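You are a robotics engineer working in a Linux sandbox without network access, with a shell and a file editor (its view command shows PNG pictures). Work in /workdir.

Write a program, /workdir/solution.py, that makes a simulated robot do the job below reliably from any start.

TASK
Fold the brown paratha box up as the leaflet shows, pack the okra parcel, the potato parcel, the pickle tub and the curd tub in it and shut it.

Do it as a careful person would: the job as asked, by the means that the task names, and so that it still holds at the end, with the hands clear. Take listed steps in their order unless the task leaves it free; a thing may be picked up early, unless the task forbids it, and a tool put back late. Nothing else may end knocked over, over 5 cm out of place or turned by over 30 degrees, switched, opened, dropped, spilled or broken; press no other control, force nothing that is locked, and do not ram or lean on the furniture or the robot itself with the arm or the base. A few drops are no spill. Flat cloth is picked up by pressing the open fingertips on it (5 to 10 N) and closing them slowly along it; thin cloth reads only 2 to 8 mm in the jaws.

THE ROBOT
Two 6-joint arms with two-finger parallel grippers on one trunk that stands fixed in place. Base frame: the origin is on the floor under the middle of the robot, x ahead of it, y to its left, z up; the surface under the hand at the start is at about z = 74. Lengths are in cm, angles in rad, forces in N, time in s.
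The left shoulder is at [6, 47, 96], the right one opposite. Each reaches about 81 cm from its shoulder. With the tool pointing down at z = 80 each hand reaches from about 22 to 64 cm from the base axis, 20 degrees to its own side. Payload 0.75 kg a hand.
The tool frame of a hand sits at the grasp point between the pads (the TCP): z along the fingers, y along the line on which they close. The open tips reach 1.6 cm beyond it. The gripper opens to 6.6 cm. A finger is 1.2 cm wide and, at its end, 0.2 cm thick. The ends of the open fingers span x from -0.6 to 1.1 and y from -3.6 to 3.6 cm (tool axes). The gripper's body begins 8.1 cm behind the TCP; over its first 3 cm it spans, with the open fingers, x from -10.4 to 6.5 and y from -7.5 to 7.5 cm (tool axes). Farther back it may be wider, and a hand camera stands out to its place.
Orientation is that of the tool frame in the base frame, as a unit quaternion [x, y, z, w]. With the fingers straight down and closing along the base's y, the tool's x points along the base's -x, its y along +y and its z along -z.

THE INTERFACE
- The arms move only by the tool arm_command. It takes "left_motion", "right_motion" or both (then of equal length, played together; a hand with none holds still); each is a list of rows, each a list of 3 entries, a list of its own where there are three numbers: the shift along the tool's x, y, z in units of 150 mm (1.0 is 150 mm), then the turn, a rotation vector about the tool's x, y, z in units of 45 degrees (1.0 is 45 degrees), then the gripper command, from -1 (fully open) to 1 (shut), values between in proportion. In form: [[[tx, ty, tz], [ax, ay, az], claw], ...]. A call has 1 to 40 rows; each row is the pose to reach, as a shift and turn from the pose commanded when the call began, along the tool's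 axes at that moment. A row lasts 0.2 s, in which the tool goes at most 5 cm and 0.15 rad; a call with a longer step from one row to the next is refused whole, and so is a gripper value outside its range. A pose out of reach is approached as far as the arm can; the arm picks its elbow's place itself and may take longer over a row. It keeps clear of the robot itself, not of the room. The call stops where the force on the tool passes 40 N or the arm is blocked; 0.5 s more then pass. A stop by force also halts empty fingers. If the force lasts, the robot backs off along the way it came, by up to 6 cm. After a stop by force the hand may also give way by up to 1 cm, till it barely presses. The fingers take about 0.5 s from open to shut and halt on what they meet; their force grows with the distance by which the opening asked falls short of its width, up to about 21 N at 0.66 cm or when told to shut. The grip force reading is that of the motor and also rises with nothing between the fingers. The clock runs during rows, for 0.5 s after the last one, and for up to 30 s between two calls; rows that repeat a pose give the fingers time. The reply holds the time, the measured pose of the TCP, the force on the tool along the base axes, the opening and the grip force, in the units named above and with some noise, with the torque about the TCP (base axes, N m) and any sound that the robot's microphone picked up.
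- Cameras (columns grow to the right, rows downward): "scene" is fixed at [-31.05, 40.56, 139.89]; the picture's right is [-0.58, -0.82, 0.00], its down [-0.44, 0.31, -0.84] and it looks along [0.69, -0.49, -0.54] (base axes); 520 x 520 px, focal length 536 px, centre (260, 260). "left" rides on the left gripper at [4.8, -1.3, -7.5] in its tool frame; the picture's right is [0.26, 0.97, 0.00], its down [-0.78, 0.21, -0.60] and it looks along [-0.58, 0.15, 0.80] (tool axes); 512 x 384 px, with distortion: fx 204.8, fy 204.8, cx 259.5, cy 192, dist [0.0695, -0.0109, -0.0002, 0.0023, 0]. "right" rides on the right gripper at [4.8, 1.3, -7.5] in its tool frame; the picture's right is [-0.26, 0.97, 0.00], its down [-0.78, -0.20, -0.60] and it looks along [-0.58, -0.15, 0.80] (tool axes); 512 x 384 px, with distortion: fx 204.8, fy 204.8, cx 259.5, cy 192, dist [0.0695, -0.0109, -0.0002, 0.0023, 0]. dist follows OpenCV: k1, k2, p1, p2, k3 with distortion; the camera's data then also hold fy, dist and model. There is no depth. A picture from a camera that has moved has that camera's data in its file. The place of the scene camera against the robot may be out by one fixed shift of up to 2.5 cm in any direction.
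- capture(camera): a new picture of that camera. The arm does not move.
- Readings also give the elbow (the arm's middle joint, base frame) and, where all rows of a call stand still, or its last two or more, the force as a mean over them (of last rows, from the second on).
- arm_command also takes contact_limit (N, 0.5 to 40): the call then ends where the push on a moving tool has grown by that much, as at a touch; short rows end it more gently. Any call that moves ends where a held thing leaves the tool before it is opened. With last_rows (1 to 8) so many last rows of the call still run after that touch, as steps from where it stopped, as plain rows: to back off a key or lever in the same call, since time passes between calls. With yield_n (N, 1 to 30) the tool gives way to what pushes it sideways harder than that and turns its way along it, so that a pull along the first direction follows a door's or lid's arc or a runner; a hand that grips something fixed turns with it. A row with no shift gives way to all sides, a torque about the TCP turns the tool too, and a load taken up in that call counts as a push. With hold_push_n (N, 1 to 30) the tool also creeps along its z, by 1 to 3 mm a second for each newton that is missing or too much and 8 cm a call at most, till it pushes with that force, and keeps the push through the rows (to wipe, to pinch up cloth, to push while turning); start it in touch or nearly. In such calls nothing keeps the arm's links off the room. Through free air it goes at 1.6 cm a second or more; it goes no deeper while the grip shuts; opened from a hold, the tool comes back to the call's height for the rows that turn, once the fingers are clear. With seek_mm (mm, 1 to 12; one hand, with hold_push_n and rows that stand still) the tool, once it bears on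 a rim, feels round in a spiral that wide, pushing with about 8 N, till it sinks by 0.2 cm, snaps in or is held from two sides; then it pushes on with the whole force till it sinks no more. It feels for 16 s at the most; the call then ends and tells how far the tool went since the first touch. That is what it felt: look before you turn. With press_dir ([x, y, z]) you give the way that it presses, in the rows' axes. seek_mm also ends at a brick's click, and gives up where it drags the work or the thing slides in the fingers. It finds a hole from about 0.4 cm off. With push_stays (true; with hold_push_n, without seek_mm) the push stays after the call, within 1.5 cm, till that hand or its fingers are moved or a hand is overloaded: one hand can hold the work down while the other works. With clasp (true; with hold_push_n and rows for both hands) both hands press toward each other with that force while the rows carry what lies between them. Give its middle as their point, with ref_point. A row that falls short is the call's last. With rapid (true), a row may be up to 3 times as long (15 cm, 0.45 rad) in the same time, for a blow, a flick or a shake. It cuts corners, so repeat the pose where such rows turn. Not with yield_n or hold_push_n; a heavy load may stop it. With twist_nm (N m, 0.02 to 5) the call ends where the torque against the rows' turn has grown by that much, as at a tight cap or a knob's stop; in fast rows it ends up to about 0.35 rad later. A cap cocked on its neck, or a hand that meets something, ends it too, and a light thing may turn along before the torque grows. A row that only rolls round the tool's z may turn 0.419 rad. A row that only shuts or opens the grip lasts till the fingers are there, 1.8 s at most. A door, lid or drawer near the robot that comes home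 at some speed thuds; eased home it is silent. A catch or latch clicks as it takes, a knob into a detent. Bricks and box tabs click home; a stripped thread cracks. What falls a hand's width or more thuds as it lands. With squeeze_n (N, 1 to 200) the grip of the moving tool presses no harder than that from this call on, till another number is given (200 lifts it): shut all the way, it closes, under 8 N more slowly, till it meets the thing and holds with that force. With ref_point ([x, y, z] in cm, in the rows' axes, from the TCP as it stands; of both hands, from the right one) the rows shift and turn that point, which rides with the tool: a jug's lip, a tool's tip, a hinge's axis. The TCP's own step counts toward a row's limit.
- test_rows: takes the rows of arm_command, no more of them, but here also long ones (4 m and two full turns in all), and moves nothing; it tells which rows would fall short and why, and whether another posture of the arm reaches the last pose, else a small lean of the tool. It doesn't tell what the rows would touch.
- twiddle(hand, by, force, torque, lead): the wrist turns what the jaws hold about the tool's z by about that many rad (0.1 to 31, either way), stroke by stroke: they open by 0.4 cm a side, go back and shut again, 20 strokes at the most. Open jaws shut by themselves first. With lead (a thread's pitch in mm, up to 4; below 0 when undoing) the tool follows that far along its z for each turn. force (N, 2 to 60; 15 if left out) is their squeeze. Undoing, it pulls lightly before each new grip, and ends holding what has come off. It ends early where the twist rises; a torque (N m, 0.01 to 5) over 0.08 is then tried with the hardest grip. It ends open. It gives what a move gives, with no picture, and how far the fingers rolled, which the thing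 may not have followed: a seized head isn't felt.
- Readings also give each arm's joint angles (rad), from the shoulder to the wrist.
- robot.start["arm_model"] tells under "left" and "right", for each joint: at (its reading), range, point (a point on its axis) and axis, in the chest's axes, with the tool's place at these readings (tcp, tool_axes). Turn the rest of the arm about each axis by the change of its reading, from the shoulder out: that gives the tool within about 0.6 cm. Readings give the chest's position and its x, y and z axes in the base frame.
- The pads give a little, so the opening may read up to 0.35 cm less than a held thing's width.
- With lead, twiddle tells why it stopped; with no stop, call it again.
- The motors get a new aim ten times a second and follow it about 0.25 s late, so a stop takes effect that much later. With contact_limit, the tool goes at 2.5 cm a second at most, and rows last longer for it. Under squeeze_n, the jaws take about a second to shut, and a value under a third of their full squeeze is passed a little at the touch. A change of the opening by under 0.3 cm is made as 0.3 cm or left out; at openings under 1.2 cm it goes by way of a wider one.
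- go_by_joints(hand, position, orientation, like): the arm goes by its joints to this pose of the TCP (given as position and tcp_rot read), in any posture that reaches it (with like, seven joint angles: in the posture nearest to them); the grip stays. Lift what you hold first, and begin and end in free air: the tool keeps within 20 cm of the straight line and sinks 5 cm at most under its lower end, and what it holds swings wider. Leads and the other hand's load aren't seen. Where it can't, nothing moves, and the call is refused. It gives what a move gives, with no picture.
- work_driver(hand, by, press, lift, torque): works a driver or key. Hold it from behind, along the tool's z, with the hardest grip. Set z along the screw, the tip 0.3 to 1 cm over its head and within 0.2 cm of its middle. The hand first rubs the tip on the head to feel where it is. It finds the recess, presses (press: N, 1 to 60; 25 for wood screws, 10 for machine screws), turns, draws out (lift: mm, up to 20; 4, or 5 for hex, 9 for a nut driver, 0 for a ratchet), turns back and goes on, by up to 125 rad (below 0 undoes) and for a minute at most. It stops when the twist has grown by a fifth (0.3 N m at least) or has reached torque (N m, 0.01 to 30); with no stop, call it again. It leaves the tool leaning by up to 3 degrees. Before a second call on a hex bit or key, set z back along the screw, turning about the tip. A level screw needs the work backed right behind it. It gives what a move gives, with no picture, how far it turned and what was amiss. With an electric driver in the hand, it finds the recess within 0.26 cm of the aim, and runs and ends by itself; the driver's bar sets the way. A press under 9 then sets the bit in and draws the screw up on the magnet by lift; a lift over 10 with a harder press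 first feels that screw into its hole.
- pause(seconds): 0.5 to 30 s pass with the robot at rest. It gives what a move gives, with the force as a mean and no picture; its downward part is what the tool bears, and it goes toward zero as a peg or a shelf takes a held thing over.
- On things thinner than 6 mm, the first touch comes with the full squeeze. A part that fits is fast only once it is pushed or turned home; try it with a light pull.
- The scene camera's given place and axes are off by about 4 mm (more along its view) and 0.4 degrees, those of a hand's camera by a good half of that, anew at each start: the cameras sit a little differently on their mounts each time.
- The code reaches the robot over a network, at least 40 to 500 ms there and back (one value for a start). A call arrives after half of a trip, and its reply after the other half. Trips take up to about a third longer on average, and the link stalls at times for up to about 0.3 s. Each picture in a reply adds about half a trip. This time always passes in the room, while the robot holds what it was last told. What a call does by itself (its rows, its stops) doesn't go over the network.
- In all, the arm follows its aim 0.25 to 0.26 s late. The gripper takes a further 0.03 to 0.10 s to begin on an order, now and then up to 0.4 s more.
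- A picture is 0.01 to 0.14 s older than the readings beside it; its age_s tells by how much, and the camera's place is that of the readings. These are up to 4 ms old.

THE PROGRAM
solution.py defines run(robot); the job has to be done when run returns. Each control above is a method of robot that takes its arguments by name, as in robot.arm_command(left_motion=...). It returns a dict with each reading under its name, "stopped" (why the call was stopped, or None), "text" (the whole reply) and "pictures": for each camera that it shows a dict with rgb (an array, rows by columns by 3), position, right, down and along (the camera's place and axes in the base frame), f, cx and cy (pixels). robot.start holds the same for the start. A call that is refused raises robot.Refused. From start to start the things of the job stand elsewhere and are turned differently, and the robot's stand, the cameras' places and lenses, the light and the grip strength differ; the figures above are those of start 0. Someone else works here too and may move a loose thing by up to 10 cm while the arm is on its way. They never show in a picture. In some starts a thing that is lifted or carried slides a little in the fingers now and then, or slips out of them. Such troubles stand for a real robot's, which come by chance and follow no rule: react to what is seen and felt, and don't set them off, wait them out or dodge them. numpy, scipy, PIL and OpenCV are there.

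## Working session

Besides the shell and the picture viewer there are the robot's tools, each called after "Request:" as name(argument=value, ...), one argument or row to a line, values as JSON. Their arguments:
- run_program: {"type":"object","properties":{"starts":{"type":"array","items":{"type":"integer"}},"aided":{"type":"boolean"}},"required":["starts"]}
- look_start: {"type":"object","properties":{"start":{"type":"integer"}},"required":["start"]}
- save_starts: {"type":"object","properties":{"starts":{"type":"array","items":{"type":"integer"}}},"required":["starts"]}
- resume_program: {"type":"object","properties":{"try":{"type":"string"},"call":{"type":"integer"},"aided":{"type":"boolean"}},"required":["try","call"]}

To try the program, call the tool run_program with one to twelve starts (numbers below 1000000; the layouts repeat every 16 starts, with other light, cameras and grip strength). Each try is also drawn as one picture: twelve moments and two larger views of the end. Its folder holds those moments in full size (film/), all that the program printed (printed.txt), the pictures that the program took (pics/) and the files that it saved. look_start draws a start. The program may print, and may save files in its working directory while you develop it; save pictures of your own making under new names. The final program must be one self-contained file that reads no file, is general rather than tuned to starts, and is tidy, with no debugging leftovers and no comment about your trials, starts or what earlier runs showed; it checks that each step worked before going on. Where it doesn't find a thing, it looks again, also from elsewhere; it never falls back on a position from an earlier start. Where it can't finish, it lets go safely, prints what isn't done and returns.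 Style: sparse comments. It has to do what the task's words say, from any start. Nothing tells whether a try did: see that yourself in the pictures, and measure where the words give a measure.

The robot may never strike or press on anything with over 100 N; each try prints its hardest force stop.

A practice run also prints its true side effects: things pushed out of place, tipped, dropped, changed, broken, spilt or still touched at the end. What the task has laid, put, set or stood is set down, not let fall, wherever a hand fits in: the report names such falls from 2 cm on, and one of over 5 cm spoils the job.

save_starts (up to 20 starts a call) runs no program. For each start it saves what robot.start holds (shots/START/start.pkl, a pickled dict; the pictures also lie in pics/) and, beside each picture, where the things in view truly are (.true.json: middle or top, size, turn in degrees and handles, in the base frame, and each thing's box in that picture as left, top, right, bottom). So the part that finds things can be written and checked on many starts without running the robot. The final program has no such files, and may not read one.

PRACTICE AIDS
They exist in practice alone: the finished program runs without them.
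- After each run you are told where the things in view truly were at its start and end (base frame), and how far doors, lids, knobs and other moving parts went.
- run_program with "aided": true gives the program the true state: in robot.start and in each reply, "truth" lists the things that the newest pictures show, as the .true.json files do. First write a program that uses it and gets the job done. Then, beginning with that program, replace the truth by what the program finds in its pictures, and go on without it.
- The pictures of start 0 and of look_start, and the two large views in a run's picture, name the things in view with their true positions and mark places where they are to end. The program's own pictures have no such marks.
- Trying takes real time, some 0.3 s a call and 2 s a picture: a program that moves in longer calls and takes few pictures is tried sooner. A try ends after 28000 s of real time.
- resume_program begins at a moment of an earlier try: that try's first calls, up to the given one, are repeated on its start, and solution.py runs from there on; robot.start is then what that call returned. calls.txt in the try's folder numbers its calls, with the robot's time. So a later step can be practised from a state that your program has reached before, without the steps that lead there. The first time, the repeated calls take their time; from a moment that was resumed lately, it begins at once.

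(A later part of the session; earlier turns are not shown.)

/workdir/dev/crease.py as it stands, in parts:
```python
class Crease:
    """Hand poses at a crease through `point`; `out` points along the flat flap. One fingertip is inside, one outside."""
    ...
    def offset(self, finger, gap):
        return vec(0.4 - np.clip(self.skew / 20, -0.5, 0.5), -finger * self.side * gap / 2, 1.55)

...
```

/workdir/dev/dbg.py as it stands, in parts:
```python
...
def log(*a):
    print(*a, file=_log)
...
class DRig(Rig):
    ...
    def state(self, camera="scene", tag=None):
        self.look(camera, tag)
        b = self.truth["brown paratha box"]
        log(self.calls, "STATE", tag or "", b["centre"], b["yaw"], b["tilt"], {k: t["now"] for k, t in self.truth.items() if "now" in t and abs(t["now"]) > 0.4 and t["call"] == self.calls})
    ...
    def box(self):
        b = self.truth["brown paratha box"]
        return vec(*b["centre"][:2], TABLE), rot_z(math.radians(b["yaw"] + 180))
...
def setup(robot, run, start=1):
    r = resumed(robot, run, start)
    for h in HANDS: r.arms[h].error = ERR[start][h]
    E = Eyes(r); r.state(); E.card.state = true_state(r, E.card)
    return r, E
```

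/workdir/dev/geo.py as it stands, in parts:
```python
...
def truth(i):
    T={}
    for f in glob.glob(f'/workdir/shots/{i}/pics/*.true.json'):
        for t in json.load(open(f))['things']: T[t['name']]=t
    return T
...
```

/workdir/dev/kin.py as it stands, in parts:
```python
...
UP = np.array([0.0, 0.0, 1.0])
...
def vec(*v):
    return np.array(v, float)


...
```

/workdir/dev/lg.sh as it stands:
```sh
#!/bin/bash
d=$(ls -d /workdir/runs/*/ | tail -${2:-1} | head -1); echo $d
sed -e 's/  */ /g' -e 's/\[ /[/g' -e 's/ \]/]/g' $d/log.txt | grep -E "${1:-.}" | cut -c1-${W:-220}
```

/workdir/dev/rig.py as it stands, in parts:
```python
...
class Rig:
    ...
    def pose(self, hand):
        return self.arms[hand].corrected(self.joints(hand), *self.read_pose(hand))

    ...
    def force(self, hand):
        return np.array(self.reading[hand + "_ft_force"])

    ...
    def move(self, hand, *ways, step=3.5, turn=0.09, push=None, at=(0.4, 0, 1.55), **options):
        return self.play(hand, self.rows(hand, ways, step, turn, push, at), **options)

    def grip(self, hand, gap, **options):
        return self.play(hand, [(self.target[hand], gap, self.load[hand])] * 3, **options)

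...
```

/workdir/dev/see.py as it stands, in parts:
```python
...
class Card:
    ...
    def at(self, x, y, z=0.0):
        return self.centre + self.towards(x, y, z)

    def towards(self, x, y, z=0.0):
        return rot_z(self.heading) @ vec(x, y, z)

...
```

```bash
cd /workdir/dev; cat see.py eyes.py; cat lib.py
```

```text
def box_panels():
    """name: (parent, point on the hinge, direction in which it lies flat, outline), in the axes of the box floor."""
    def both(*half):
        return list(half) + [(-x, y) for x, y in half[::-1]]

    panels = {
        "floor": (None, (0, 0), (0, 0), both((9.6, -9.95), (9.6, 9.95))),
        "front wall": ("floor", (0, 9.95), (0, 1), both((9.55, 9.95), (9.55, 15.15))),
        "wall top": ("front wall", (0, 15.15), (0, 1), both((9.24, 15.15), (9.24, 15.6))),
        "inner wall": ("wall top", (0, 15.6), (0, 1), both((9.24, 15.6), (9.24, 20.69))),
        "back wall": ("floor", (0, -9.95), (0, -1), both((9.55, -15.23), (9.55, -9.95))),
        "lid": ("back wall", (0, -15.23), (0, -1), both((9.24, -34.45), (9.24, -15.23))),
        "lid flap": ("lid", (0, -34.45), (0, -1), both((7.7, -38.94), (9.0, -34.45))),
    }
    for s, side in ((1, "left"), (-1, "right")):
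        def mirrored(*points):
            return [(s * x, y) for x, y in points][::s]

        panels[side + " side"] = ("floor", (9.6 * s, 0), (s, 0), mirrored((9.6, -9.7), (14.79, -9.7), (14.79, 9.7), (9.6, 9.7)))
        panels[side + " front ear"] = (side + " side", (0, 9.7), (0, 1),
                                       mirrored((9.8, 9.7), (14.79, 9.7), (14.79, 13.5), (13.67, 15.71), (9.8, 15.71)))
        panels[side + " back ear"] = (side + " side", (0, -9.7), (0, -1),
                                      mirrored((9.8, -15.45), (13.67, -15.45), (14.79, -13.5), (14.79, -9.7), (9.8, -9.7)))
        panels[side + " lid wing"] = ("lid", (9.24 * s, 0), (s, 0), mirrored(
            (9.24, -34.04), (13.76, -32.22), (13.76, -20.6), (12.16, -17.66), (10.56, -16.04), (9.24, -15.65)))
    return panels


class Card:
    """The box as hinged panels. Its state is x, y, lift, two tilts and the heading, then each hinge's angle."""

    PANELS = box_panels()
    NAMES = list(PANELS)

    def __init__(self):
        self.state = np.zeros(5 + len(self.NAMES))
        self.hinges = [(self.NAMES.index(parent), vec(*point, 0), np.cross(vec(*out, 0), UP))
                       for parent, point, out, _ in self.PANELS.values() if parent]
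        self.outlines = [np.array([(x, y, 0.0) for x, y in panel[3]]) for panel in self.PANELS.values()]
        self.bounds = np.zeros((len(self.NAMES), 6, 3))
        edges, faces = [], []
        for k, corners in enumerate(self.outlines):
            for j, (a, b) in enumerate(zip(corners, np.roll(corners, -1, 0))):
                along, length = unit(b - a), np.linalg.norm(b - a)
                self.bounds[k, j] = along[1], -along[0], along[0] * a[1] - along[1] * a[0]
                hinged = [i for i, (parent, point, axis) in enumerate(self.hinges, 1) if k in (i, parent)
                          and np.linalg.norm(np.cross(a - point, axis)) + np.linalg.norm(np.cross(b - point, axis)) < 0.05]
                if hinged in ([], [k]):
                    edges += [(k, bool(hinged), *(a + s * along), *along) for s in np.arange(0.3, length - 0.2, 0.5)]
            grid = np.mgrid[-15:15:1.0, -39:21:1.0, 1:2].reshape(3, -1).T + (0.5, 0.3, 0)
            faces += [(k, x, y, 0) for x, y, _ in grid[(grid @ self.bounds[k, :len(corners)].T < -0.4).all(1)]]
        edges += [(0, 0, s * x, 9.51, 0, 1, 0, 0) for s in (1, -1) for x in np.arange(4, 7, 0.5)]
        edges, faces = np.array(edges), np.array(faces)
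        tabs = (edges[:, 3] > 20.68) & (np.abs(np.abs(edges[:, 2]) - 5.35) < 1.75)
        edges[tabs, 3] += 0.2
        self.edge_panel, self.creased, self.edge, self.tangent = edges[:, 0].astype(int), edges[:, 1] > 0, edges[:, 2:5], edges[:, 5:]
        self.face_panel, self.face = faces[:, 0].astype(int), faces[:, 1:]

    def index(self, name):
        return 5 + self.NAMES.index(name)

    def __getitem__(self, name):
        return math.degrees(self.state[self.index(name)])

    def __setitem__(self, name, angle):
        self.state[self.index(name)] = math.radians(angle)

    @property
    def centre(self):
        return vec(*self.state[:2], TABLE)

    @property
    def heading(self):
        return wrap(self.state[5])

    def at(self, x, y, z=0.0):
        return self.centre + self.towards(x, y, z)

    def towards(self, x, y, z=0.0):
        return rot_z(self.heading) @ vec(x, y, z)

    def frames(self, state=None):
        state = self.state if state is None else state
        R, t = [rot((state[3], state[4], 0)) @ rot_z(state[5])], [state[:3] + (0, 0, TABLE + 0.1)]
        for (parent, point, axis), angle in zip(self.hinges, state[6:]):
            R.append(R[parent] @ rot(axis * angle))
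            t.append(t[parent] + (R[parent] - R[-1]) @ point)
        return np.array(R), np.array(t)

    def placed(self, panel, points, state=None):
        R, t = self.frames(state)
        return np.einsum("...ij,...j->...i", R[panel], points) + t[panel]

    def hidden(self, points, eye, state):
        R, t = self.frames(state)
        a, b = np.einsum("kij,ki->kj", R, eye - t)[:, None], (points - t[:, None]) @ R
        hit = a + (b - a) * (a[..., 2:] / (a[..., 2:] - b[..., 2:] + 1e-12))
        hit[..., 2] = 1
        inside = (hit @ self.bounds.transpose(0, 2, 1) <= 1e-9).all(2)
        return (inside & (a[..., 2] * b[..., 2] < 0) & (np.abs(b[..., 2]) > 0.12)).any(0)

    def outline_in(self, view, state):
        """The edge points in view: which they are, their pixels and normals, and the pixels that each stands for."""
        points = self.placed(self.edge_panel, self.edge, state)
        pixels = view.project(points)
        along = view.project(self.placed(self.edge_panel, self.edge + 0.5 * self.tangent, state)) - pixels
        length = np.linalg.norm(along, axis=1) + 1e-9
        seen = view.sample(view.clear, pixels) > 0.5
        seen &= ~(self.creased & (np.abs(state[5 + self.edge_panel]) < 0.5))
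        seen[seen] = ~self.hidden(points[seen], view.p, state)
        return np.flatnonzero(seen), pixels[seen], along[seen, ::-1] * (1, -1) / length[seen, None], length[seen]

    def score(self, view, state):
        """How well a state explains the picture: edges where it has them, and card where its faces are."""
        which, pixels, normals, length = self.outline_in(view, state)
        edge = view.edge_profile(pixels, normals, vec(-1.2, 0, 1.2)).max(1)
        edge = edge ** 2 / (edge ** 2 + 0.04 ** 2)
        faces = view.sample(view.evidence, view.project(self.placed(self.face_panel, self.face, state)))
        return (edge - np.where(self.creased[which], 0.15, 0.4)) @ length + 4 * np.minimum(faces, 0).sum()

    def refine(self, view, state, spread, windows):
        """Draws the edges onto those of the picture; `spread` tells how far each part of the state may be off."""
        free, first = np.flatnonzero(spread), state
        for window in windows:
            which, pixels, normals, _ = self.outline_in(view, state)
            offsets = np.linspace(-window, window, int(4 * window) + 1)
            profile = view.edge_profile(pixels, normals, offsets)
            best = (profile / (1 + (offsets / window) ** 2)).argmax(1)
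            strength = profile[np.arange(len(best)), best]
            found = (strength > 0.03) & (best > 0) & (best < len(offsets) - 1)
            which, normals, goal = which[found], normals[found], (pixels + offsets[best, None] * normals)[found]

            def misfit(s):
                return ((view.project(self.placed(self.edge_panel[which], self.edge[which], s)) - goal) * normals).sum(1)

            error, scale = misfit(state), max(0.7, window / 4)
            slopes = np.array([misfit(state + d) - error for d in 1e-4 * np.eye(len(state))[free]]).T / 1e-4
            prior, step = (4 * scale / spread[free]) ** 2, np.zeros(len(free))
            for k in range(6):
                weight = np.minimum(strength[found] / 0.08, 1) / (1 + ((error + slopes @ step) / scale / (1 + 2 / 2 ** k)) ** 2)
                step = -np.linalg.solve(slopes.T * weight @ slopes + np.diag(prior), slopes.T * weight @ error + prior * (state - first)[free])
            state = state.copy()
            state[free] += step
        good = np.abs(misfit(state)) < 1.2
        return state, (which[good], goal[good], normals[good]), good.sum() / max(len(pixels), 1)

    def search(self, views, state, turn, reach):
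        """The place where the card's outline, cast on the table, covers most of the brown in the pictures."""
        cell, half = 0.5, 90
        size = half + int(reach / cell)
        grid = np.mgrid[-size:size + 1, -size:size + 1, 0:1].reshape(3, -1).T * cell + (state[0], state[1], TABLE)
        brown = sum(view.sample(view.evidence, view.project(grid)) for view in views).reshape(2 * size + 1, -1)
        best, eye = (-np.inf, state), views[0].p
        for angle in np.radians(np.arange(-turn, turn + 1, 2.5)):
            trial = state + angle * np.eye(len(state))[5]
            shadow = np.zeros((2 * half + 1,) * 2, np.float32)
            for k, corners in enumerate(self.outlines):
                rays = self.placed(k, corners, trial) - eye
                cast = eye + rays * ((TABLE - eye[2]) / np.minimum(rays[:, 2:], -3))
                cv2.fillConvexPoly(shadow, np.round((cast[:, 1::-1] - state[1::-1]) / cell + half).astype(np.int32), 1.0)
            _, top, _, (j, i) = cv2.minMaxLoc(cv2.matchTemplate(brown.astype(np.float32), shadow, cv2.TM_CCORR))
            if top > best[0]:
                trial[:2] += (vec(i, j) + half - size) * cell
                best = top, trial
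        return best[1]

    def scan(self, view, state, name, low, high):
        angles = np.radians(np.arange(low, high + 1, 3.0))
        trials = np.tile(state, (len(angles), 1))
        trials[:, self.index(name)] = angles
        doubt = 8 * np.abs(angles - self.state[self.index(name)])
        return trials[np.argmax([self.score(view, trial) for trial in trials] - doubt)]

    def track(self, view, unsure):
        """Updates the state from a picture; `unsure` gives the range of each hinge that has been worked on.
        Returns the share of the edges in view that were found."""
        spread = np.r_[3, 3, 0, 0, 0, 0.2, np.full(len(self.hinges), 0.08)]
        rigid = spread * (np.arange(len(spread)) < 6)
        spread[[self.index(name) for name in unsure]] = 0.4
        results = []
        for state in (self.state, self.search([view], self.state, 30, 13)):
            state = self.refine(view, state, rigid, (14, 9, 5))[0]
            for _ in range(2):
                for name, (low, high) in unsure.items():
                    state = self.scan(view, state, name, low, high)
                state, _, share = self.refine(view, state, spread, (7, 4, 3, 2))
            results.append((self.score(view, state), share, state))
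        _, share, self.state = max(results, key=lambda result: result[0])
        return share


class View:
    """A picture of a hand's camera, rid of its distortion, with the camera's true place."""

    FINGERS = ([(194, 166), (200, 180), (160, 383), (0, 383), (0, 246)], [(328, 132), (511, 138), (511, 383), (462, 383), (328, 150)])

    def __init__(self, picture, arm, tints):
        self.arm, self.joints = arm, picture["joints"]
        u, _, vt = np.linalg.svd(np.column_stack([picture["right"], picture["down"], picture["along"]]))
        self.read = np.array(picture["position"], float), u @ vt
        self.place()
        self.focal, self.middle = vec(picture["f"], picture["fy"]), vec(picture["cx"], picture["cy"])
        K = np.array([[self.focal[0], 0, self.middle[0]], [0, self.focal[1], self.middle[1]], [0, 0, 1]])
        raw = np.asarray(picture["rgb"], np.uint8)
        maps = cv2.initUndistortRectifyMap(K, np.array(picture["dist"], float), None, K, raw.shape[1::-1], cv2.CV_32FC1)
        self.rgb = cv2.remap(raw, *maps, cv2.INTER_CUBIC, borderMode=cv2.BORDER_REPLICATE)
        clear = np.ones(raw.shape[:2], np.uint8)
        for finger in np.array(self.FINGERS):
            cv2.fillPoly(clear, [finger if picture["camera"] == "right" else finger * (-1, 1) + (516, 0)], 0)
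        clear = cv2.remap(cv2.erode(clear, np.ones((21, 21))), *maps, cv2.INTER_NEAREST)

        logs = np.log(cv2.GaussianBlur(self.rgb.astype(np.float32), (0, 0), 0.8) + 4)
        light, red, yellow = logs.mean(2), logs[..., 0] - logs[..., 1], logs[..., 1] - logs[..., 2]
        lit = (clear > 0) & (light > 3.7)
        tints += np.histogram2d(red[lit], yellow[lit], 100, [(-0.3, 0.7)] * 2)[0]
        counts = cv2.GaussianBlur(tints, (0, 0), 2)
        tint = np.add(np.unravel_index((counts[25:, 22:] * counts[:-25, :-22]).argmax(), (75, 78)), (25.5, 22.5)) / 100 - 0.3
        self.light, self.red, self.yellow = light, red - tint[0], yellow - tint[1]
        warmth = self.red + self.yellow
        card = (warmth > -0.2) & (warmth < 0.55) & (np.abs(self.red - 0.7 * self.yellow) < 0.14)
        self.level = np.median(light[card & lit]) if (card & lit).any() else 4.7
        dark = cv2.morphologyEx((light < self.level - 1.0).astype(np.uint8), cv2.MORPH_OPEN, np.ones((7, 7)))
        self.clear = (cv2.erode(clear, np.ones((5, 5)), borderValue=0) > cv2.dilate(dark, np.ones((11, 11)))).astype(np.float32)
        self.evidence = self.clear * np.where(card, 1, -1).astype(np.float32)

        near = cv2.dilate(cv2.medianBlur(card.astype(np.uint8), 3), np.ones((5, 5))) * self.clear
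        slopes = [[cv2.Sobel(c, cv2.CV_32F, *d, scale=0.125) for d in ((1, 0), (0, 1))] for c in (light, 1.2 * warmth.astype(np.float32))]
        self.tensor = [cv2.GaussianBlur(sum(s[i] * s[j] for s in slopes), (0, 0), 0.9) * near for i, j in ((0, 0), (0, 1), (1, 1))]

    def place(self, error=None):
        self.p, self.R = self.arm.camera(self.joints, *self.read, error)

    def project(self, points):
        q = (points - self.p) @ self.R
        return np.where(q[..., 2:] > 1, q[..., :2] / np.maximum(q[..., 2:], 1) * self.focal + self.middle, -1e3)

    def cast(self, pixels, height):
        """Where the rays through these pixels meet a level plane."""
        flat = (np.asarray(pixels, float) - self.middle) / self.focal
        rays = np.concatenate([flat, np.ones_like(flat[..., :1])], -1) @ self.R.T
        return self.p + rays * (height - self.p[2]) / np.minimum(rays[..., 2:], -1e-3)

    @staticmethod
    def sample(image, pixels):
        return map_coordinates(image, [pixels[..., 1], pixels[..., 0]], order=1)

    def edge_profile(self, pixels, normals, offsets):
        along = pixels[:, None] + offsets[:, None] * normals[:, None]
        xx, xy, yy = (self.sample(image, along) for image in self.tensor)
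        x, y = normals[:, :1], normals[:, 1:]
        return np.sqrt(np.maximum(x * x * xx + 2 * x * y * xy + y * y * yy, 0))


class Eyes:
    """Keeps track of the box with the hand cameras, and learns from the flat blank where the hands truly are."""

    SPREAD = np.repeat([0.08, 0.08, 0.01, 0.7, 0.005, 0.3], 3)

    def __init__(self, rig):
        self.rig, self.card = rig, Card()
        self.tints = {hand: np.zeros((100, 100)) for hand in HANDS}

    def view(self, hand):
        return View(self.rig.look(hand), self.rig.arms[hand], self.tints[hand])

    @staticmethod
    def facing(p, target, roll):
        """The orientation at p that has the target in the clear part of the picture."""
        return axes(target - p, rot_z(math.radians(roll))[:, 1]) @ rot_y(0.2)

    def find_blank(self):
        views = [self.view(hand) for hand in HANDS[::-1]]
        self.card.state[:2] = 38, -20
        self.card.state = self.card.search(views, self.card.state, 70, 35)

    def stations(self, hand, count):
        """Poses from which to look at the blank, as unlike each other as may be, in a short tour."""
        rig, target = self.rig, self.card.at(0, -4 if hand == "right" else 6)
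        options = []
        for x, y, z, roll in itertools.product((27, 34, 41), range(-21, 43, 7), (91, 101), range(-90, 91, 45)):
            p = vec(x, target[1] + y, z)
            R = self.facing(p, target, roll)
            q = rig.posture(hand, p, R)
            if q is not None and q[4] > 0.35 and abs(q[3]) < 1.4 and R[2, 2] < -0.62:
                options.append((p, R, q * (2, 2, 2, 1, 1, 0.6)))
        if len(options) < count:
            raise Trouble("the %s hand cannot get a good look at the blank" % hand)
        joints = np.array([q for _, _, q in options])
        chosen = [np.linalg.norm(joints - joints.mean(0), axis=1).argmin()]
        while len(chosen) < count:
            chosen.append(np.linalg.norm(joints[:, None] - joints[chosen], axis=2).min(1).argmax())
        tour = [chosen.pop(0)]
        while chosen:
            tour.append(chosen.pop(np.linalg.norm(joints[chosen] - joints[tour[-1]], axis=1).argmin()))
        return [options[k][:2] for k in tour]

    def sighting(self, view):
        """The blank's edge points in a picture whose camera may be off by some degrees."""
        card = self.card
        spread = np.r_[3, 3, 2, 0.1, 0.1, 0.1, np.zeros(len(card.hinges))]
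        fits = [card.refine(view, state, spread, (24, 18, 12, 8, 5, 3, 2, 2))
                for state in (card.state, card.search([view], card.state, 30, 13))]
        state, points, share = max(fits, key=lambda fit: card.score(view, fit[0]))
        log("sighting", state[:6] - card.state[:6], len(points[0]), "%.2f" % share)
        return (view, *points) if share > 0.7 and len(points[0]) > 80 else None

    def adjust(self, sightings):
        """Fits the arms' errors and the blank's place to the sightings; tells if they agree."""
        card, arms = self.card, list(self.rig.arms.values())
        spread = np.r_[self.SPREAD, self.SPREAD, 20, 20, 1]

        def state(x):
            return card.state + x[36:] @ np.eye(len(card.state))[[0, 1, 5]]

        def misfit(x):
            points, parts = card.placed(card.edge_panel, card.edge, state(x)), [x / spread]
            for view, which, goal, normals in sightings:
                view.place(x[:36].reshape(2, 18)[arms.index(view.arm)])
                parts.append(((view.project(points[which]) - goal) * normals).sum(1) * 10 / math.sqrt(len(which)))
            return parts

        fit = least_squares(lambda x: np.concatenate(misfit(x)), np.r_[arms[0].error, arms[1].error, 0, 0, 0],
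                            x_scale=np.minimum(spread, 1), max_nfev=15, ftol=1e-4)
        misfits = [np.linalg.norm(part) for part in misfit(fit.x)]
        log("adjust", len(sightings), "worst %.1f prior %.1f" % (max(misfits[1:]), misfits[0]), state(fit.x)[[0, 1, 5]])
        agree = max(misfits) < 8
        if agree:
            arms[0].error, arms[1].error, card.state = fit.x[:18], fit.x[18:36], state(fit.x)
        return agree

    def calibrate(self):
        """Has each hand look at the blank from all round; begins anew if the blank was moved meanwhile."""
        rig = self.rig
        for _ in range(3):
            self.find_blank()
            sightings = []
            for hand, other in (HANDS[::-1], HANDS):
                rig.park(other)
                seen = 0
                for p, R in self.stations(hand, 9):
                    rig.travel(hand, p, R)
                    sighting = self.sighting(self.view(hand))
                    if sighting and self.adjust(sightings + [sighting]):
                        sightings.append(sighting)
                        seen += 1
                if seen < 7:
                    break
            else:
                return
        raise Trouble("the hand cameras did not see the blank well enough")
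"""Loads the dev sources for offline tests."""
import os, sys, pickle, glob, time, json
D = os.path.dirname(os.path.abspath(__file__))
for _f in os.environ.get("PARTS", "kin.py rig.py see.py").split():
    exec(compile(open(f"{D}/{_f}").read(), _f, "exec"))
np.set_printoptions(precision=2, suppress=True, linewidth=200)
def start(i): return pickle.load(open(f"/workdir/shots/{i % 16}/start.pkl", "rb"))
def true_state(card, truth):
    T = {k.replace("brown paratha box ", ""): t for k, t in truth.items()}
    b = T["brown paratha box"]; s = np.zeros(len(card.state))
    s[:2] = b["centre"][:2]; s[5] = wrap(math.radians(b["yaw"] + 180))
    for n in card.NAMES[1:]:
        if n in T: s[card.index(n)] = math.radians(T[n].get("now", 0))
    return s
def shot_truth(i):
    T = {}
    for f in glob.glob(f"/workdir/shots/{i}/pics/*.true.json"):
        for t in json.load(open(f))["things"]: T[t["name"]] = t
    return T
def draw(card, view, state=None, scale=1.5, extra=()):
    im = cv2.resize(view.rgb[:, :, ::-1] * (0.6 + 0.4 * view.clear[..., None]), None, fx=scale, fy=scale, interpolation=cv2.INTER_CUBIC).clip(0, 255).astype(np.uint8)
    for s, col in [(card.state if state is None else state, (0, 255, 0))] + [(e, (0, 0, 255)) for e in extra]:
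        for q in card.outline_in(view, s)[1]: cv2.circle(im, tuple(int(v) for v in np.round((q + .5) * scale - .5)), 1, col, -1)
    return im[::-1, ::-1].copy()
def sheet(ims, cols, out="/workdir/v/m.png"):
    ims = list(ims) + [ims[0] * 0] * (-len(ims) % cols)
    cv2.imwrite(out, np.vstack([np.hstack(ims[i:i + cols]) for i in range(0, len(ims), cols)]))
ERR1 = np.array([-0.03369, 0.01484, -0.00323, 0.11615, 0.01104, -0.08275, 0.0067, -0.0124, -0.00135, 0.23045, -0.63069, -0.01793, -0.00051, 0.0024, 0.00157, -0.02795, -0.09702, 0.36958])
```

View /workdir/v/leaf13.png

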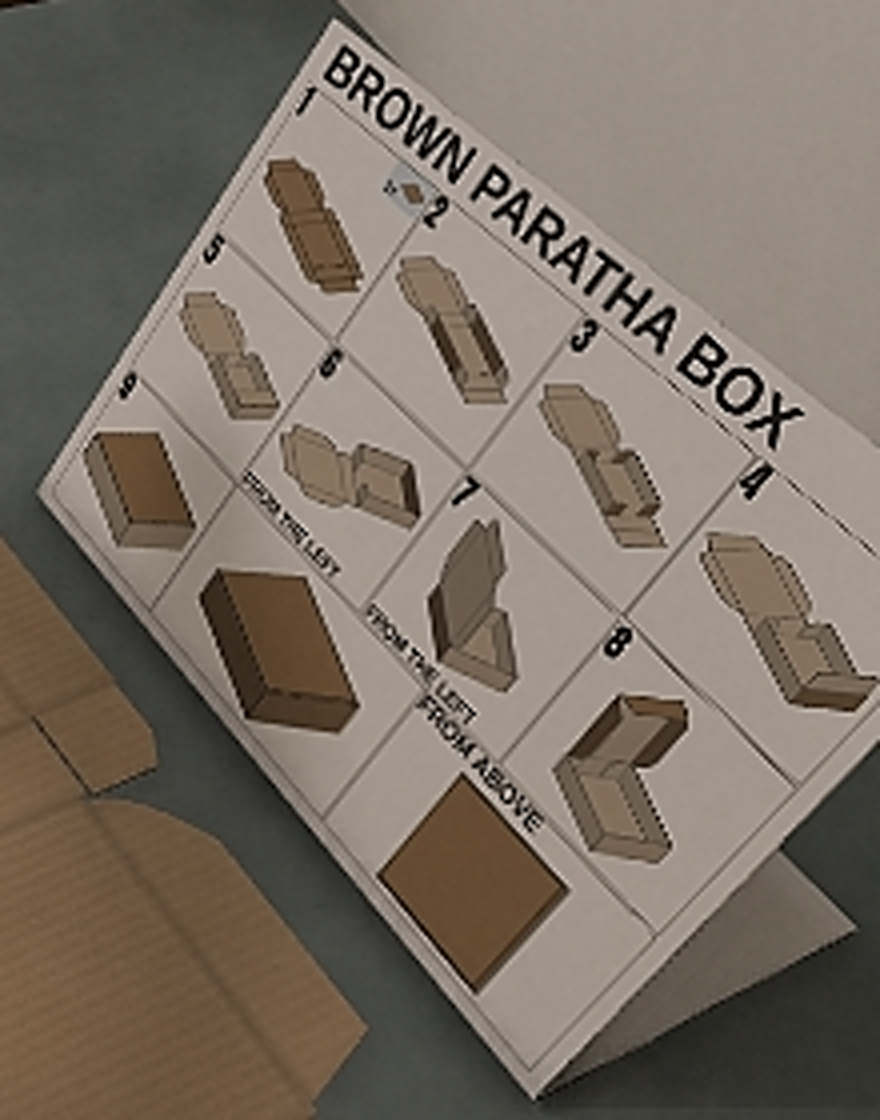

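```bash
cd /workdir; W=220 dev/lg.sh '^T|STATE|click' 1; W=200 dev/lg.sh '^T|STATE|click' 3 | tail -40; python3 - <<'EOF'
import json,glob
for f in glob.glob('/workdir/shots/1/pics/*scene*.true.json'):
    d=json.load(open(f))
    print(d.keys())
    for t in d['things']:
        print({k:v for k,v in t.items() if k not in ('box',)})
EOF
```

```text
/workdir/runs/048_start1/
390 STATE [29.0, -20.9, 74.1] 171.0 0 {'left back ear': 75.2, 'right back ear': 78.0, 'left side': 88.1, 'right side': 88.1, 'inner wall': 125.5, 'front wall': 90.5, 'wall top': 54.0, 'right lid wing': 1.0}
T 390 [-0.5 0.87] [0.04 0.84] L-3 g 0.54 32.9 a,t,b [90, 54, 126] ears [90, 90, 88, 88] [0 0 2] off 0.0 171.0 
T 391 [-0.49 0.97] [0.09 0.96] L-1 g 0.58 7.9 a,t,b [90, 54, 125] ears [90, 90, 88, 88] [-3 10 1] off 0.0 171.0 
T right tip [6.8 9.33 6.13] [5.6 5.3 -2.8]
T 396 [-0.52 1.02] [0.06 1.02] L-1 g 0.58 8.1 a,t,b [90, 54, 125] ears [90, 90, 88, 88] [-1 6 1] off 0.0 171.0 
T right tip [6.95 9.59 5.67] [-0.7 -1. 2.9]
T 397 [-0.44 1.02] [0.14 1.01] L-1 g 0.58 8.0 a,t,b [90, 55, 125] ears [90, 90, 88, 88] [-1 7 0] off 0.1 171.0 1
T right tip [7. 9.6 5.55] [2.3 1.1 10.7]
T 398 [-0.45 0.95] [0.13 0.94] L-1 g 0.58 7.7 a,t,b [90, 55, 125] ears [90, 90, 88, 88] [-1 5 -2] off 0.1 171.0 1
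T right tip [6.96 9.5 5.53] [2.5 0.5 18.3]
T 399 [-0.53 0.84] [0.05 0.84] L-1 g 0.58 7.9 a,t,b [90, 55, 124] ears [90, 90, 88, 88] [-1 4 1] off 0.0 171.0 
T right tip [6.96 9.5 5.52] [-2. -1.7 26.2]
T 400 [-0.53 0.83] [0.05 0.83] L-1 g 0.58 7.7 a,t,b [90, 56, 124] ears [90, 90, 88, 88] [0 0 0] off 0.0 171.0 
T right tip [6.95 9.5 5.5] [3.6 2.2 31.1]
T 401 [-0.53 0.83] [0.05 0.83] L-1 g 0.58 8.0 a,t,b [90, 59, 120] ears [90, 90, 88, 88] [0 1 0] off 0.0 171.0 
T right tip [6.95 9.49 5.49] [4. 1.5 32.1]
T 402 [-0.49 0.83] [0.02 0.82] L-1 g 0.51 32.5 a,t,b [90, 62, 118] ears [90, 90, 88, 88] [-2 4 0] off 0.0 171.0 
T right tip [7.03 9.65 8.14] [1. -0.2 -2.3]
T 403 [-0.42 0.82] [0.09 0.82] L-1 g 0.51 33.1 a,t,b [90, 62, 118] ears [90, 90, 88, 88] [-3 5 2] off 0.1 170.0 
T 404 [-2.81 0.82] [0.2 0.8] L-1 g 3.01 0.1 a,t,b [89, 41, 110] ears [90, 90, 88, 88] [-2 6 1] off -1.0 170.0 
405 STATE [28.9, -19.9, 74.1] 170.0 0 {'left back ear': 75.2, 'right back ear': 78.0, 'left side': 88.2, 'right side': 88.2, 'inner wall': 109.8, 'front wall': 88.7, 'wall top': 40.9}
/workdir/runs/046_start1/
365 STATE [29.0, -20.8, 74.1] 171.0 0 {'left back ear': 75.4, 'right back ear': 78.0, 'left side': 81.7, 'right side': 84.3, 'inner wall': 71.4, 'left front ear': 78.2, 'front wall': 41.5}
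T 367 [-1.3 6.13] [4.11 2.36] L-35 g 6.59 0.0 a,t,b [42, 0, 71] ears [78, 81, 82, 84] [1 4 3] off 0.0 171.0 
T 368 [-3.51 7.93] [1.93 4.22] L-34 g 6.59 0.1 a,t,b [67, 0, 71] ears [84, 86, 78, 84] [-2 7 2] off 0.0 171.0 
T 369 [-4.3 8.11] [1.16 4.41] L-34 g 6.59 0.1 a,t,b [77, 0, 71] ears [86, 88, 77, 84] [-1 8 2] off 0.0 171.0 
T 370 [-4.7 8.2] [0.75 4.51] L-34 g 6.59 0.1 a,t,b [82, 0, 71] ears [88, 88, 77, 84] [-2 7 1] off 0.0 171.0 
T 371 [-4.98 8.25] [0.47 4.55] L-34 g 6.59 0.0 a,t,b [85, 0, 71] ears [90, 89, 77, 84] [-1 8 2] off 0.0 171.0 
T 372 [-4.99 8.25] [0.46 4.55] L-34 g 6.59 0.0 a,t,b [85, 0, 71] ears [90, 89, 77, 84] [-2 7 1] off 0.0 171.0 
T 373 [-3.2 6.57] [0.47 4.05] L-34 g 4.45 0.3 a,t,b [85, 0, 80] ears [89, 89, 80, 84] [2 -5 -3] off 0.0 171.0 
T 374 [-3.23 6.27] [0.57 3.9] L-32 g 4.48 1.0 a,t,b [84, 1, 85] ears [90, 89, 80, 84] [-1 5 4] off 0.0 171.0 
T 375 [-3.5 6.04] [0.33 3.72] L-31 g 4.48 0.9 a,t,b [86, 1, 86] ears [94, 89, 80, 84] [-2 6 3] off 0.0 171.0 
T 376 [-3.66 5.88] [0.24 3.62] L-30 g 4.51 1.3 a,t,b [88, 1, 87] ears [96, 89, 80, 84] [-1 6 4] off 0.0 171.0 
T 377 [-3.55 5.32] [0.36 3.13] L-29 g 4.48 0.3 a,t,b [86, 2, 95] ears [92, 89, 83, 84] [-1 5 4] off 0.0 171.0 
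T 378 [-3.7 5.05] [0.25 2.94] L-28 g 4.48 1.3 a,t,b [88, 2, 97] ears [94, 89, 83, 84] [-1 6 5] off 0.0 171.0 
T 379 [-3.64 4.02] [0.38 2.05] L-26 g 4.48 0.2 a,t,b [88, 4, 111] ears [89, 89, 85, 85] [0 6 3] off 0.0 171.0 
T 380 [-3.55 3.24] [0.24 1.54] L-24 g 4.16 0.3 a,t,b [89, 4, 120] ears [90, 90, 86, 86] [-2 6 2] off 0.0 171.0 
T 381 [-3.13 2.5] [0.07 1.29] L-21 g 3.42 4.7 a,t,b [90, 9, 126] ears [90, 90, 86, 86] [-3 10 6] off 0.0 171.0 
T 383 [-2.71 1.64] [0.04 0.91] L-15 g 2.85 2.4 a,t,b [90, 19, 129] ears [90, 90, 87, 87] [1 1 4] off 0.0 171.0 
T 385 [-1.65 1.12] [0.09 0.84] L-9 g 1.76 3.8 a,t,b [90, 36, 127] ears [90, 90, 88, 88] [1 1 5] off 0.1 171.0 
T 387 [-0.93 0.89] [0.03 0.82] L-5 g 0.96 2.6 a,t,b [90, 48, 126] ears [90, 90, 88, 88] [0 -3 4] off 0.1 171.0 
T 388 [-0.56 0.85] [0.08 0.81] L-3 g 0.64 4.3 a,t,b [90, 53, 126] ears [90, 90, 88, 88] [0 2 2] off 0.1 171.0 
T 389 [-0.51 0.84] [0.03 0.81] L-3 g 0.54 33.2 a,t,b [90, 54, 126] ears [90, 90, 88, 88] [0 2 2] off 0.1 171.0 
T 390 [-1.76 0.91] [1.27 0.74] L-3 g 3.04 0.0 a,t,b [90, 40, 123] ears [90, 90, 88, 88] [-1 0 2] off 0.1 171.0 
T 391 [-1.5 7.65] [1.5 7.13] L-10 g 3.04 0.1 a,t,b [49, 24, 87] ears [82, 82, 84, 84] [2 -8 -2] off 0.0 171.0 
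393 STATE [29.0, -20.8, 74.1] 171.0 0 {'left back ear': 73.7, 'right back ear': 78.0, 'left side': 83.0, 'right side': 83.8, 'inner wall': 86.2, 'left front ear': 81.6, 'front wall': 48.0}
dict_keys(['time_s', 'things'])
{'name': 'brown paratha box', 'centre': [32.5, -30.1, 74.1], 'size': [19.2, 19.9, 0.2], 'yaw': -174.0, 'tilt': 0, 'foot_top_z': [74.0, 74.2]}
{'name': 'okra parcel', 'centre': [46.1, 9.1, 75.6], 'size': [4.4, 12.5, 2.4], 'yaw': 133.0, 'tilt': 0, 'foot_top_z': [74.4, 76.8]}
{'name': 'brown paratha box inside', 'top': [32.5, -30.2, 74.2], 'size': [16.6, 16.6], 'yaw': -174.0}
{'name': 'potato parcel', 'centre': [41.4, 14.1, 75.6], 'size': [4.4, 12.5, 2.4], 'yaw': 135.0, 'tilt': 0, 'foot_top_z': [74.4, 76.8]}
{'name': 'pickle tub', 'centre': [37.4, 0.5, 75.8], 'size': [5.0, 5.0, 2.8], 'yaw': 134.0, 'tilt': 0, 'foot_top_z': [74.4, 77.2]}
{'name': 'curd tub', 'centre': [32.4, 5.7, 75.8], 'size': [5.0, 5.0, 2.8], 'yaw': 134.0, 'tilt': 0, 'foot_top_z': [74.4, 77.2]}
{'name': 'brown paratha box left side', 'centre': [44.7, -28.9, 74.1], 'moves': 'turns', 'axis': [0.1, -0.99, 0.0], 'pivot': [42.1, -29.1, 74.1], 'now': 0.0, 'shut_open': [90.0, 0.0]}
{'name': 'brown paratha box front wall', 'centre': [31.2, -17.6, 74.1], 'moves': 'turns', 'axis': [0.99, 0.1, 0.0], 'pivot': [31.5, -20.2, 74.1], 'now': -0.0, 'shut_open': [90.0, 0.0]}
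{'name': 'brown paratha box left front ear', 'centre': [43.3, -16.3, 74.1], 'handles': [[42.0, -14.1, 74.1]], 'moves': 'turns', 'axis': [0.99, 0.1, 0.0], 'pivot': [43.7, -19.2, 74.1], 'now': -0.0, 'shut_open': [90.0, 0.0]}
{'name': 'brown paratha box wall top', 'centre': [30.9, -14.8, 74.1], 'moves': 'turns', 'axis': [0.99, 0.1, 0.0], 'pivot': [31.0, -15.0, 74.1], 'now': -0.0, 'shut_open': [90.0, 0.0]}
{'name': 'brown paratha box inner wall', 'centre': [30.6, -12.0, 74.1], 'handles': [[30.5, -10.3, 74.1]], 'moves': 'turns', 'axis': [0.99, 0.1, 0.0], 'pivot': [30.9, -14.6, 74.1], 'now': -0.0, 'shut_open': [90.0, 0.0]}
{'name': 'brown paratha box back wall', 'centre': [33.8, -42.6, 74.1], 'moves': 'turns', 'axis': [-0.99, -0.1, 0.0], 'pivot': [33.6, -40.0, 74.1], 'now': -0.0, 'shut_open': [90.0, 0.0]}
{'name': 'brown paratha box right side', 'centre': [20.4, -31.4, 74.1], 'moves': 'turns', 'axis': [-0.1, 0.99, 0.0], 'pivot': [23.0, -31.1, 74.1], 'now': 0.0, 'shut_open': [90.0, 0.0]}
{'name': 'brown paratha box left back ear', 'centre': [45.9, -41.3, 74.1], 'handles': [[45.1, -43.5, 74.1]], 'moves': 'turns', 'axis': [-0.99, -0.1, 0.0], 'pivot': [45.7, -38.5, 74.1], 'now': 0.0, 'shut_open': [90.0, 0.0]}
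{'name': 'order tray', 'centre': [40.3, 8.3, 74.6], 'size': [15.0, 25.0, 1.3], 'yaw': 134.0, 'tilt': 0, 'foot_top_z': [74.0, 75.3]}
{'name': 'leaflet', 'centre': [65.2, -33.4, 87.3], 'size': [42.0, 19.3, 26.5], 'yaw': -88.0, 'tilt': 0, 'foot_top_z': [74.0, 100.5]}
```

```bash
cd /workdir; cat dev/e18.py dev/e19.py; ls runs | tail -20; sed -e 's/  */ /g' -e 's/\[ /[/g' -e 's/ \]/]/g' runs/037_start1/log.txt | grep -vE '^T ' | sed -E 's/ at \[[^]]*\] err \[[^]]*\] \[[^]]*\]//' | sed -E 's/(lbe|rbe|lfe|rfe|ls|rs|rlw)=[-0-9]+ ?//g' | cut -c1-170 | head -90
```

```text
def run(robot):
    r = resumed(robot, "036_start1"); h = "right"
    r.arms[h].error = ERR1
    F = Folder(r, h)
    fold(r, F, "inner wall", (-2, 15.375, 0), (0, 1, 0), -1, 5.315, 152, 65, softer=0.5, rest=lambda: now(r, "inner wall") + now(r, "wall top"), look="right")
    r.state("scene")
def run(robot):
    r = resumed(robot, "037_start1"); h = "right"
    r.arms[h].error = ERR1
    F = Folder(r, h)
    for i in range(4):
        k = crease(r, "front wall", (-2, 9.95, 0), (0, 1, 0), -1, look="right")
        a = now(r, "front wall"); c = a + now(r, "inner wall") + now(r, "wall top")
        if a > 40 or (i > 1 and a < 2): break
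        F.stroke(k, 5.72, a, 92, overhang=max(0, 5.1 * math.cos(math.radians(c + 2))), rim=5.1)
    r.state("scene")
032_start1
033_start1
034_start1
035_start1
036_start1
037_start1
038_start1
039_start1
040_start1
041_start1
041_start12
041_start2
041_start5
042_start1
043_start1
044_start1
045_start1
046_start1
047_start1
048_start1
resume keys ['stops so far', 'taken', 'truth'] []
resumed at 248
249 STATE [37.8, -32.7, 74.1] -180.0 0 {'right front ear': 73.9, 'left front ear': 68.1, 'right side': 82.4, 'left side': 82.7, 'right back ear': 78.7, 'left back ear': 7
250 t378.9 r 3 F [0.9 0.1 1.6] gap 6.34 0.0 | [37.8, -32.7, 74.1] -180.0 0 
251 t379.7 r 1 F [-2. -3.2 1.8] gap 6.34 0.1 | [37.8, -32.7, 74.1] -180.0 0 
252 t380.8 r 2 F [-1.8 -1. 11.5] gap 6.3 0.2 | [37.8, -32.7, 74.1] -180.0 0 
253 t381.9 r 2 F [-1.2 -1.3 17.2] gap 6.34 0.0 | [37.8, -32.7, 74.1] -180.0 0 
254 t382.8 r 1 F [0.6 1.9 18.3] gap 6.34 0.1 | [37.8, -32.7, 74.1] -180.0 0 
255 t383.7 r 1 F [2.1 3.5 18.5] gap 6.34 0.1 | [37.8, -32.7, 74.1] -180.0 0 
256 t384.9 r 3 F [0.4 1.1 21.5] gap 6.11 9.7 | [37.8, -32.7, 74.1] -180.0 0 wt=1
stroke 0.4 inside 0.8 to 54.400000000000006
257 t386.4 r 4 F [3.4 7.3 24.7] gap 6.08 7.9 | [37.8, -32.7, 74.1] -180.0 0 iw=7 wt=7
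258 t388.1 r 4 F [0.1 2.5 26.8] gap 5.98 10.1 | [37.8, -32.7, 74.1] -180.0 0 iw=13 wt=13
259 t390.4 r 4 F [1.9 6.7 14.7] gap 5.47 7.0 | [37.8, -32.8, 74.1] -180.0 0 iw=25 wt=12
260 t392.4 r 4 F [-1.4 1.1 27.1] gap 5.12 5.0 | [37.9, -32.9, 74.1] -180.0 0 iw=38 wt=8
261 t393.5 r 2 F [-0.1 2.1 25.8] gap 5.06 7.5 | [37.9, -32.9, 74.1] -180.0 0 iw=46 wt=6
262 t394.9 r 4 F [0.1 -1.1 -3.6] gap 6.46 0.2 | [37.9, -33.1, 74.1] -180.0 0 iw=20 
263 t398.2 r 13 F [-0.5 -0.1 -3.] gap 6.46 0.1 | [37.9, -33.1, 74.1] -180.0 0 iw=20 
264 STATE [37.9, -33.1, 74.1] -180.0 0 {'inner wall': 19.9, 'wall top': -0.6, 'right front ear': 73.8, 'left front ear': 68.0, 'right side': 82.4, 'left side': 82.7, 'rig
265 t399.8 r 3 F [0.1 0.8 2.4] gap 6.46 0.1 | [37.9, -33.1, 74.1] -180.0 0 iw=20 
266 t400.7 r 1 F [-2. -2.3 2.] gap 6.46 0.0 | [37.9, -33.1, 74.1] -180.0 0 iw=20 
267 t401.6 r 1 F [1.6 2.9 -3.1] gap 6.46 0.0 | [37.9, -33.1, 74.1] -180.0 0 iw=20 
268 t402.6 r 1 F [1.7 1.8 -3.] gap 6.46 0.1 | [37.9, -33.1, 74.1] -180.0 0 iw=20 
269 t403.9 r 3 F [3.2 5.4 -2.3] gap 6.46 0.2 | [37.9, -33.1, 74.1] -180.0 0 iw=20 
270 t404.8 r 1 F [1.2 2.1 0.4] gap 6.46 0.2 | [37.8, -33.4, 74.1] -179.0 0 iw=19 
271 t405.9 r 2 F [-0.1 1.1 6.8] gap 6.46 0.1 | [37.8, -33.5, 74.1] -179.0 0 iw=18 
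272 t407.0 r 2 F [0.6 2.9 17.5] gap 6.46 0.0 | [37.8, -33.5, 74.1] -179.0 0 iw=18 
stroke 19.299999999999997 inside 1.6 to 79.3
273 t408.7 r 4 F [4.2 7. 21.3] gap 6.21 9.2 | [37.8, -33.5, 74.1] -179.0 0 iw=30 wt=1
274 t410.3 r 4 F [2.1 3.9 25.6] gap 6.02 10.2 | [37.8, -33.5, 74.1] -179.0 0 iw=41 wt=3
275 t412.1 r 4 F [0.6 5.7 15.2] gap 5.5 7.0 | [37.8, -33.6, 74.1] -179.0 0 iw=51 wt=5
276 t413.6 r 4 F [-1.5 1.8 25.5] gap 5.12 5.3 | [37.8, -33.7, 74.1] -179.0 0 iw=60 wt=6
277 t415.1 r 4 F [1.6 5.4 22.] gap 4.77 5.9 | [37.8, -33.7, 74.1] -179.0 0 iw=73 wt=3
278 t416.8 r 5 F [-0.9 -0.7 -3.9] gap 6.5 0.1 | [37.8, -33.7, 74.1] -179.0 0 iw=34 
279 t420.1 r 13 F [0.7 0.7 -2.5] gap 6.5 0.1 | [37.8, -33.7, 74.1] -179.0 0 iw=34 
280 STATE [37.8, -33.7, 74.1] -179.0 0 {'inner wall': 34.5, 'right front ear': 73.7, 'left front ear': 67.9, 'right side': 82.4, 'left side': 82.7, 'right back ear': 78.4
281 t421.6 r 3 F [0.5 -0.4 2.2] gap 6.5 0.1 | [37.8, -33.7, 74.1] -179.0 0 iw=34 
282 t422.5 r 1 F [-2.5 -2.5 1.5] gap 6.5 0.1 | [37.8, -33.7, 74.1] -179.0 0 iw=34 
283 t423.8 r 3 F [3. 3.2 -3.4] gap 6.5 0.5 | [37.8, -33.7, 74.1] -179.0 0 iw=34 
284 t424.7 r 1 F [3.1 4.5 -3.7] gap 6.5 0.4 | [37.8, -33.8, 74.1] -179.0 0 fw=1 iw=34 
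285 t425.8 r 2 F [1.2 0.9 1.7] gap 6.5 0.5 | [37.8, -34.1, 74.1] -179.0 0 iw=34 
286 t426.9 r 2 F [-0.6 0.9 17.3] gap 6.5 0.0 | [37.8, -34.1, 74.1] -179.0 0 iw=34 
stroke 34.9 inside 2.2 to 151.9
287 t428.3 r 4 F [4.3 5.1 20.2] gap 5.47 0.1 | [37.8, -34.1, 74.1] -179.0 0 iw=52 wt=6
288 t430.3 r 4 F [1.9 4.3 23.] gap 5.06 0.1 | [37.8, -34.1, 74.1] -179.0 0 iw=63 wt=8
289 t431.8 r 4 F [-1.6 2.7 23.4] gap 5.02 0.1 | [37.8, -34.1, 74.1] -179.0 0 iw=69 wt=10
290 t433.3 r 4 F [0.6 3.2 20.9] gap 4.54 0.0 | [37.8, -34.1, 74.1] -179.0 0 iw=80 wt=11
291 t435.3 r 4 F [-0.1 1.3 28.9] gap 3.74 0.1 | [37.8, -34.1, 74.1] -179.0 0 iw=96 wt=10
292 t436.8 r 4 F [0.4 2.6 23.7] gap 3.3 0.0 | [37.8, -34.0, 74.1] -179.0 0 iw=107 wt=9
293 t438.7 r 4 F [-0.4 5.2 23.8] gap 2.18 0.1 | [37.8, -34.0, 74.1] -179.0 0 iw=120 wt=10
294 t440.7 r 4 F [-0.1 4. 25.1] gap 1.22 0.0 | [37.8, -34.0, 74.1] -179.0 0 iw=143 wt=8
295 t442.2 r 4 F [0.2 3.9 23.9] gap 0.86 20.6 | [37.8, -34.0, 74.1] -179.0 0 iw=154 wt=5
296 t443.5 r 3 F [-1.1 3.1 28.7] gap 0.83 19.9 | [37.8, -34.0, 74.1] -179.0 0 iw=155 wt=4
297 t446.2 r 10 F [0.6 -0.2 -4.] gap 6.46 0.1 | [38.4, -33.6, 74.7] -179.0 2 fw=-5 iw=86 wt=1
298 t449.1 r 11 F [0.2 0.1 -0.9] gap 6.46 0.1 | [38.0, -33.7, 74.1] -179.0 0 fw=1 iw=86 wt=1
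299 STATE [38.0, -33.7, 74.1] -179.0 0 {'inner wall': 85.7, 'wall top': 1.3, 'front wall': 1.0, 'right front ear': 75.1, 'left front ear': 68.8, 'right side': 82.1, 'left
300 STATE [38.0, -33.7, 74.1] -179.0 0 {'inner wall': 85.7, 'front wall': 1.0, 'right front ear': 75.1, 'left front ear': 68.8, 'right side': 82.1, 'left side': 81.6, 'ri
```

```bash
cd /workdir; tail -22 runs/048_start1/calls.txt | cut -c1-150; python3 - <<'EOF'
import pickle
tr=[]
with open('/workdir/runs/037_start1/trace.pkl','rb') as f:
    while True:
        try: tr.append(pickle.load(f))
        except EOFError: break
for e in tr:
    if 254<=e['call']<=262: print(e['call'], [e['truth'][n]['now'] for n in ('front wall','wall top','inner wall')])
print(tr[-1]['truth']['wall top'], tr[-1]['truth']['inner wall'])
EOF
```

```text
395 571.3 s arm_command
396 572.1 s arm_command
397 574.0 s arm_command
398 574.8 s arm_command
399 576.3 s arm_command
400 577.8 s arm_command
401 578.0 s capture
402 579.4 s arm_command
403 580.6 s arm_command
404 582.9 s arm_command
405 583.8 s arm_command
406 584.7 s arm_command
407 585.5 s arm_command
408 586.6 s arm_command
409 587.7 s arm_command
410 588.8 s arm_command
411 589.9 s arm_command
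412 590.9 s arm_command
413 592.2 s arm_command
414 593.3 s arm_command
415 594.8 s arm_command
416 595.0 s captureTraceback (most recent call last):
  File "<stdin>", line 8, in <module>
TypeError: list indices must be integers or slices, not str
```

```bash
cd /workdir/dev; cat > e25.py <<'EOF'
def run(robot):
    r, E = setup(robot, "048_start1"); card = E.card; h = "left"; g = "right"
    Crease.note = front_note
    k = Crease(r, h, card.at(-1.5, 9.95), card.towards(0, 1), -1, skew=-25); k.local = vec(-1.5, 9.95, 0)
    top = Crease(r, g, card.at(7, 9.6), card.towards(1, 0), -1)
    def note():
        p, R = r.pose(g); c, B = r.box()
        log("T right tip", B.T @ (p + R @ top.offset(0, 0) - c), r.force(g), [r.truth[n]["now"] for n in ("front wall", "wall top", "inner wall")]); k.note()
    note()
    for f in (33, 36, 36, 38):
        r.move(g, *[top.pose(0, 0, 5.5, -30, 0)] * 2, push=-f * UP); note()
        r.grip(h, 0, squeeze_n=200); note()
        r.grip(h, 1.3); note()
        r.grip(h, 0); note()
    r.move(g, top.pose(0, 0, 8, -30, 0)); note()
    r.grip(h, 3); k.note()
    r.state("left")
EOF
./mk.sh kin.py rig.py see.py eyes.py crease.py fold.py dbg.py e25.py
```

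```text
(no output)
```

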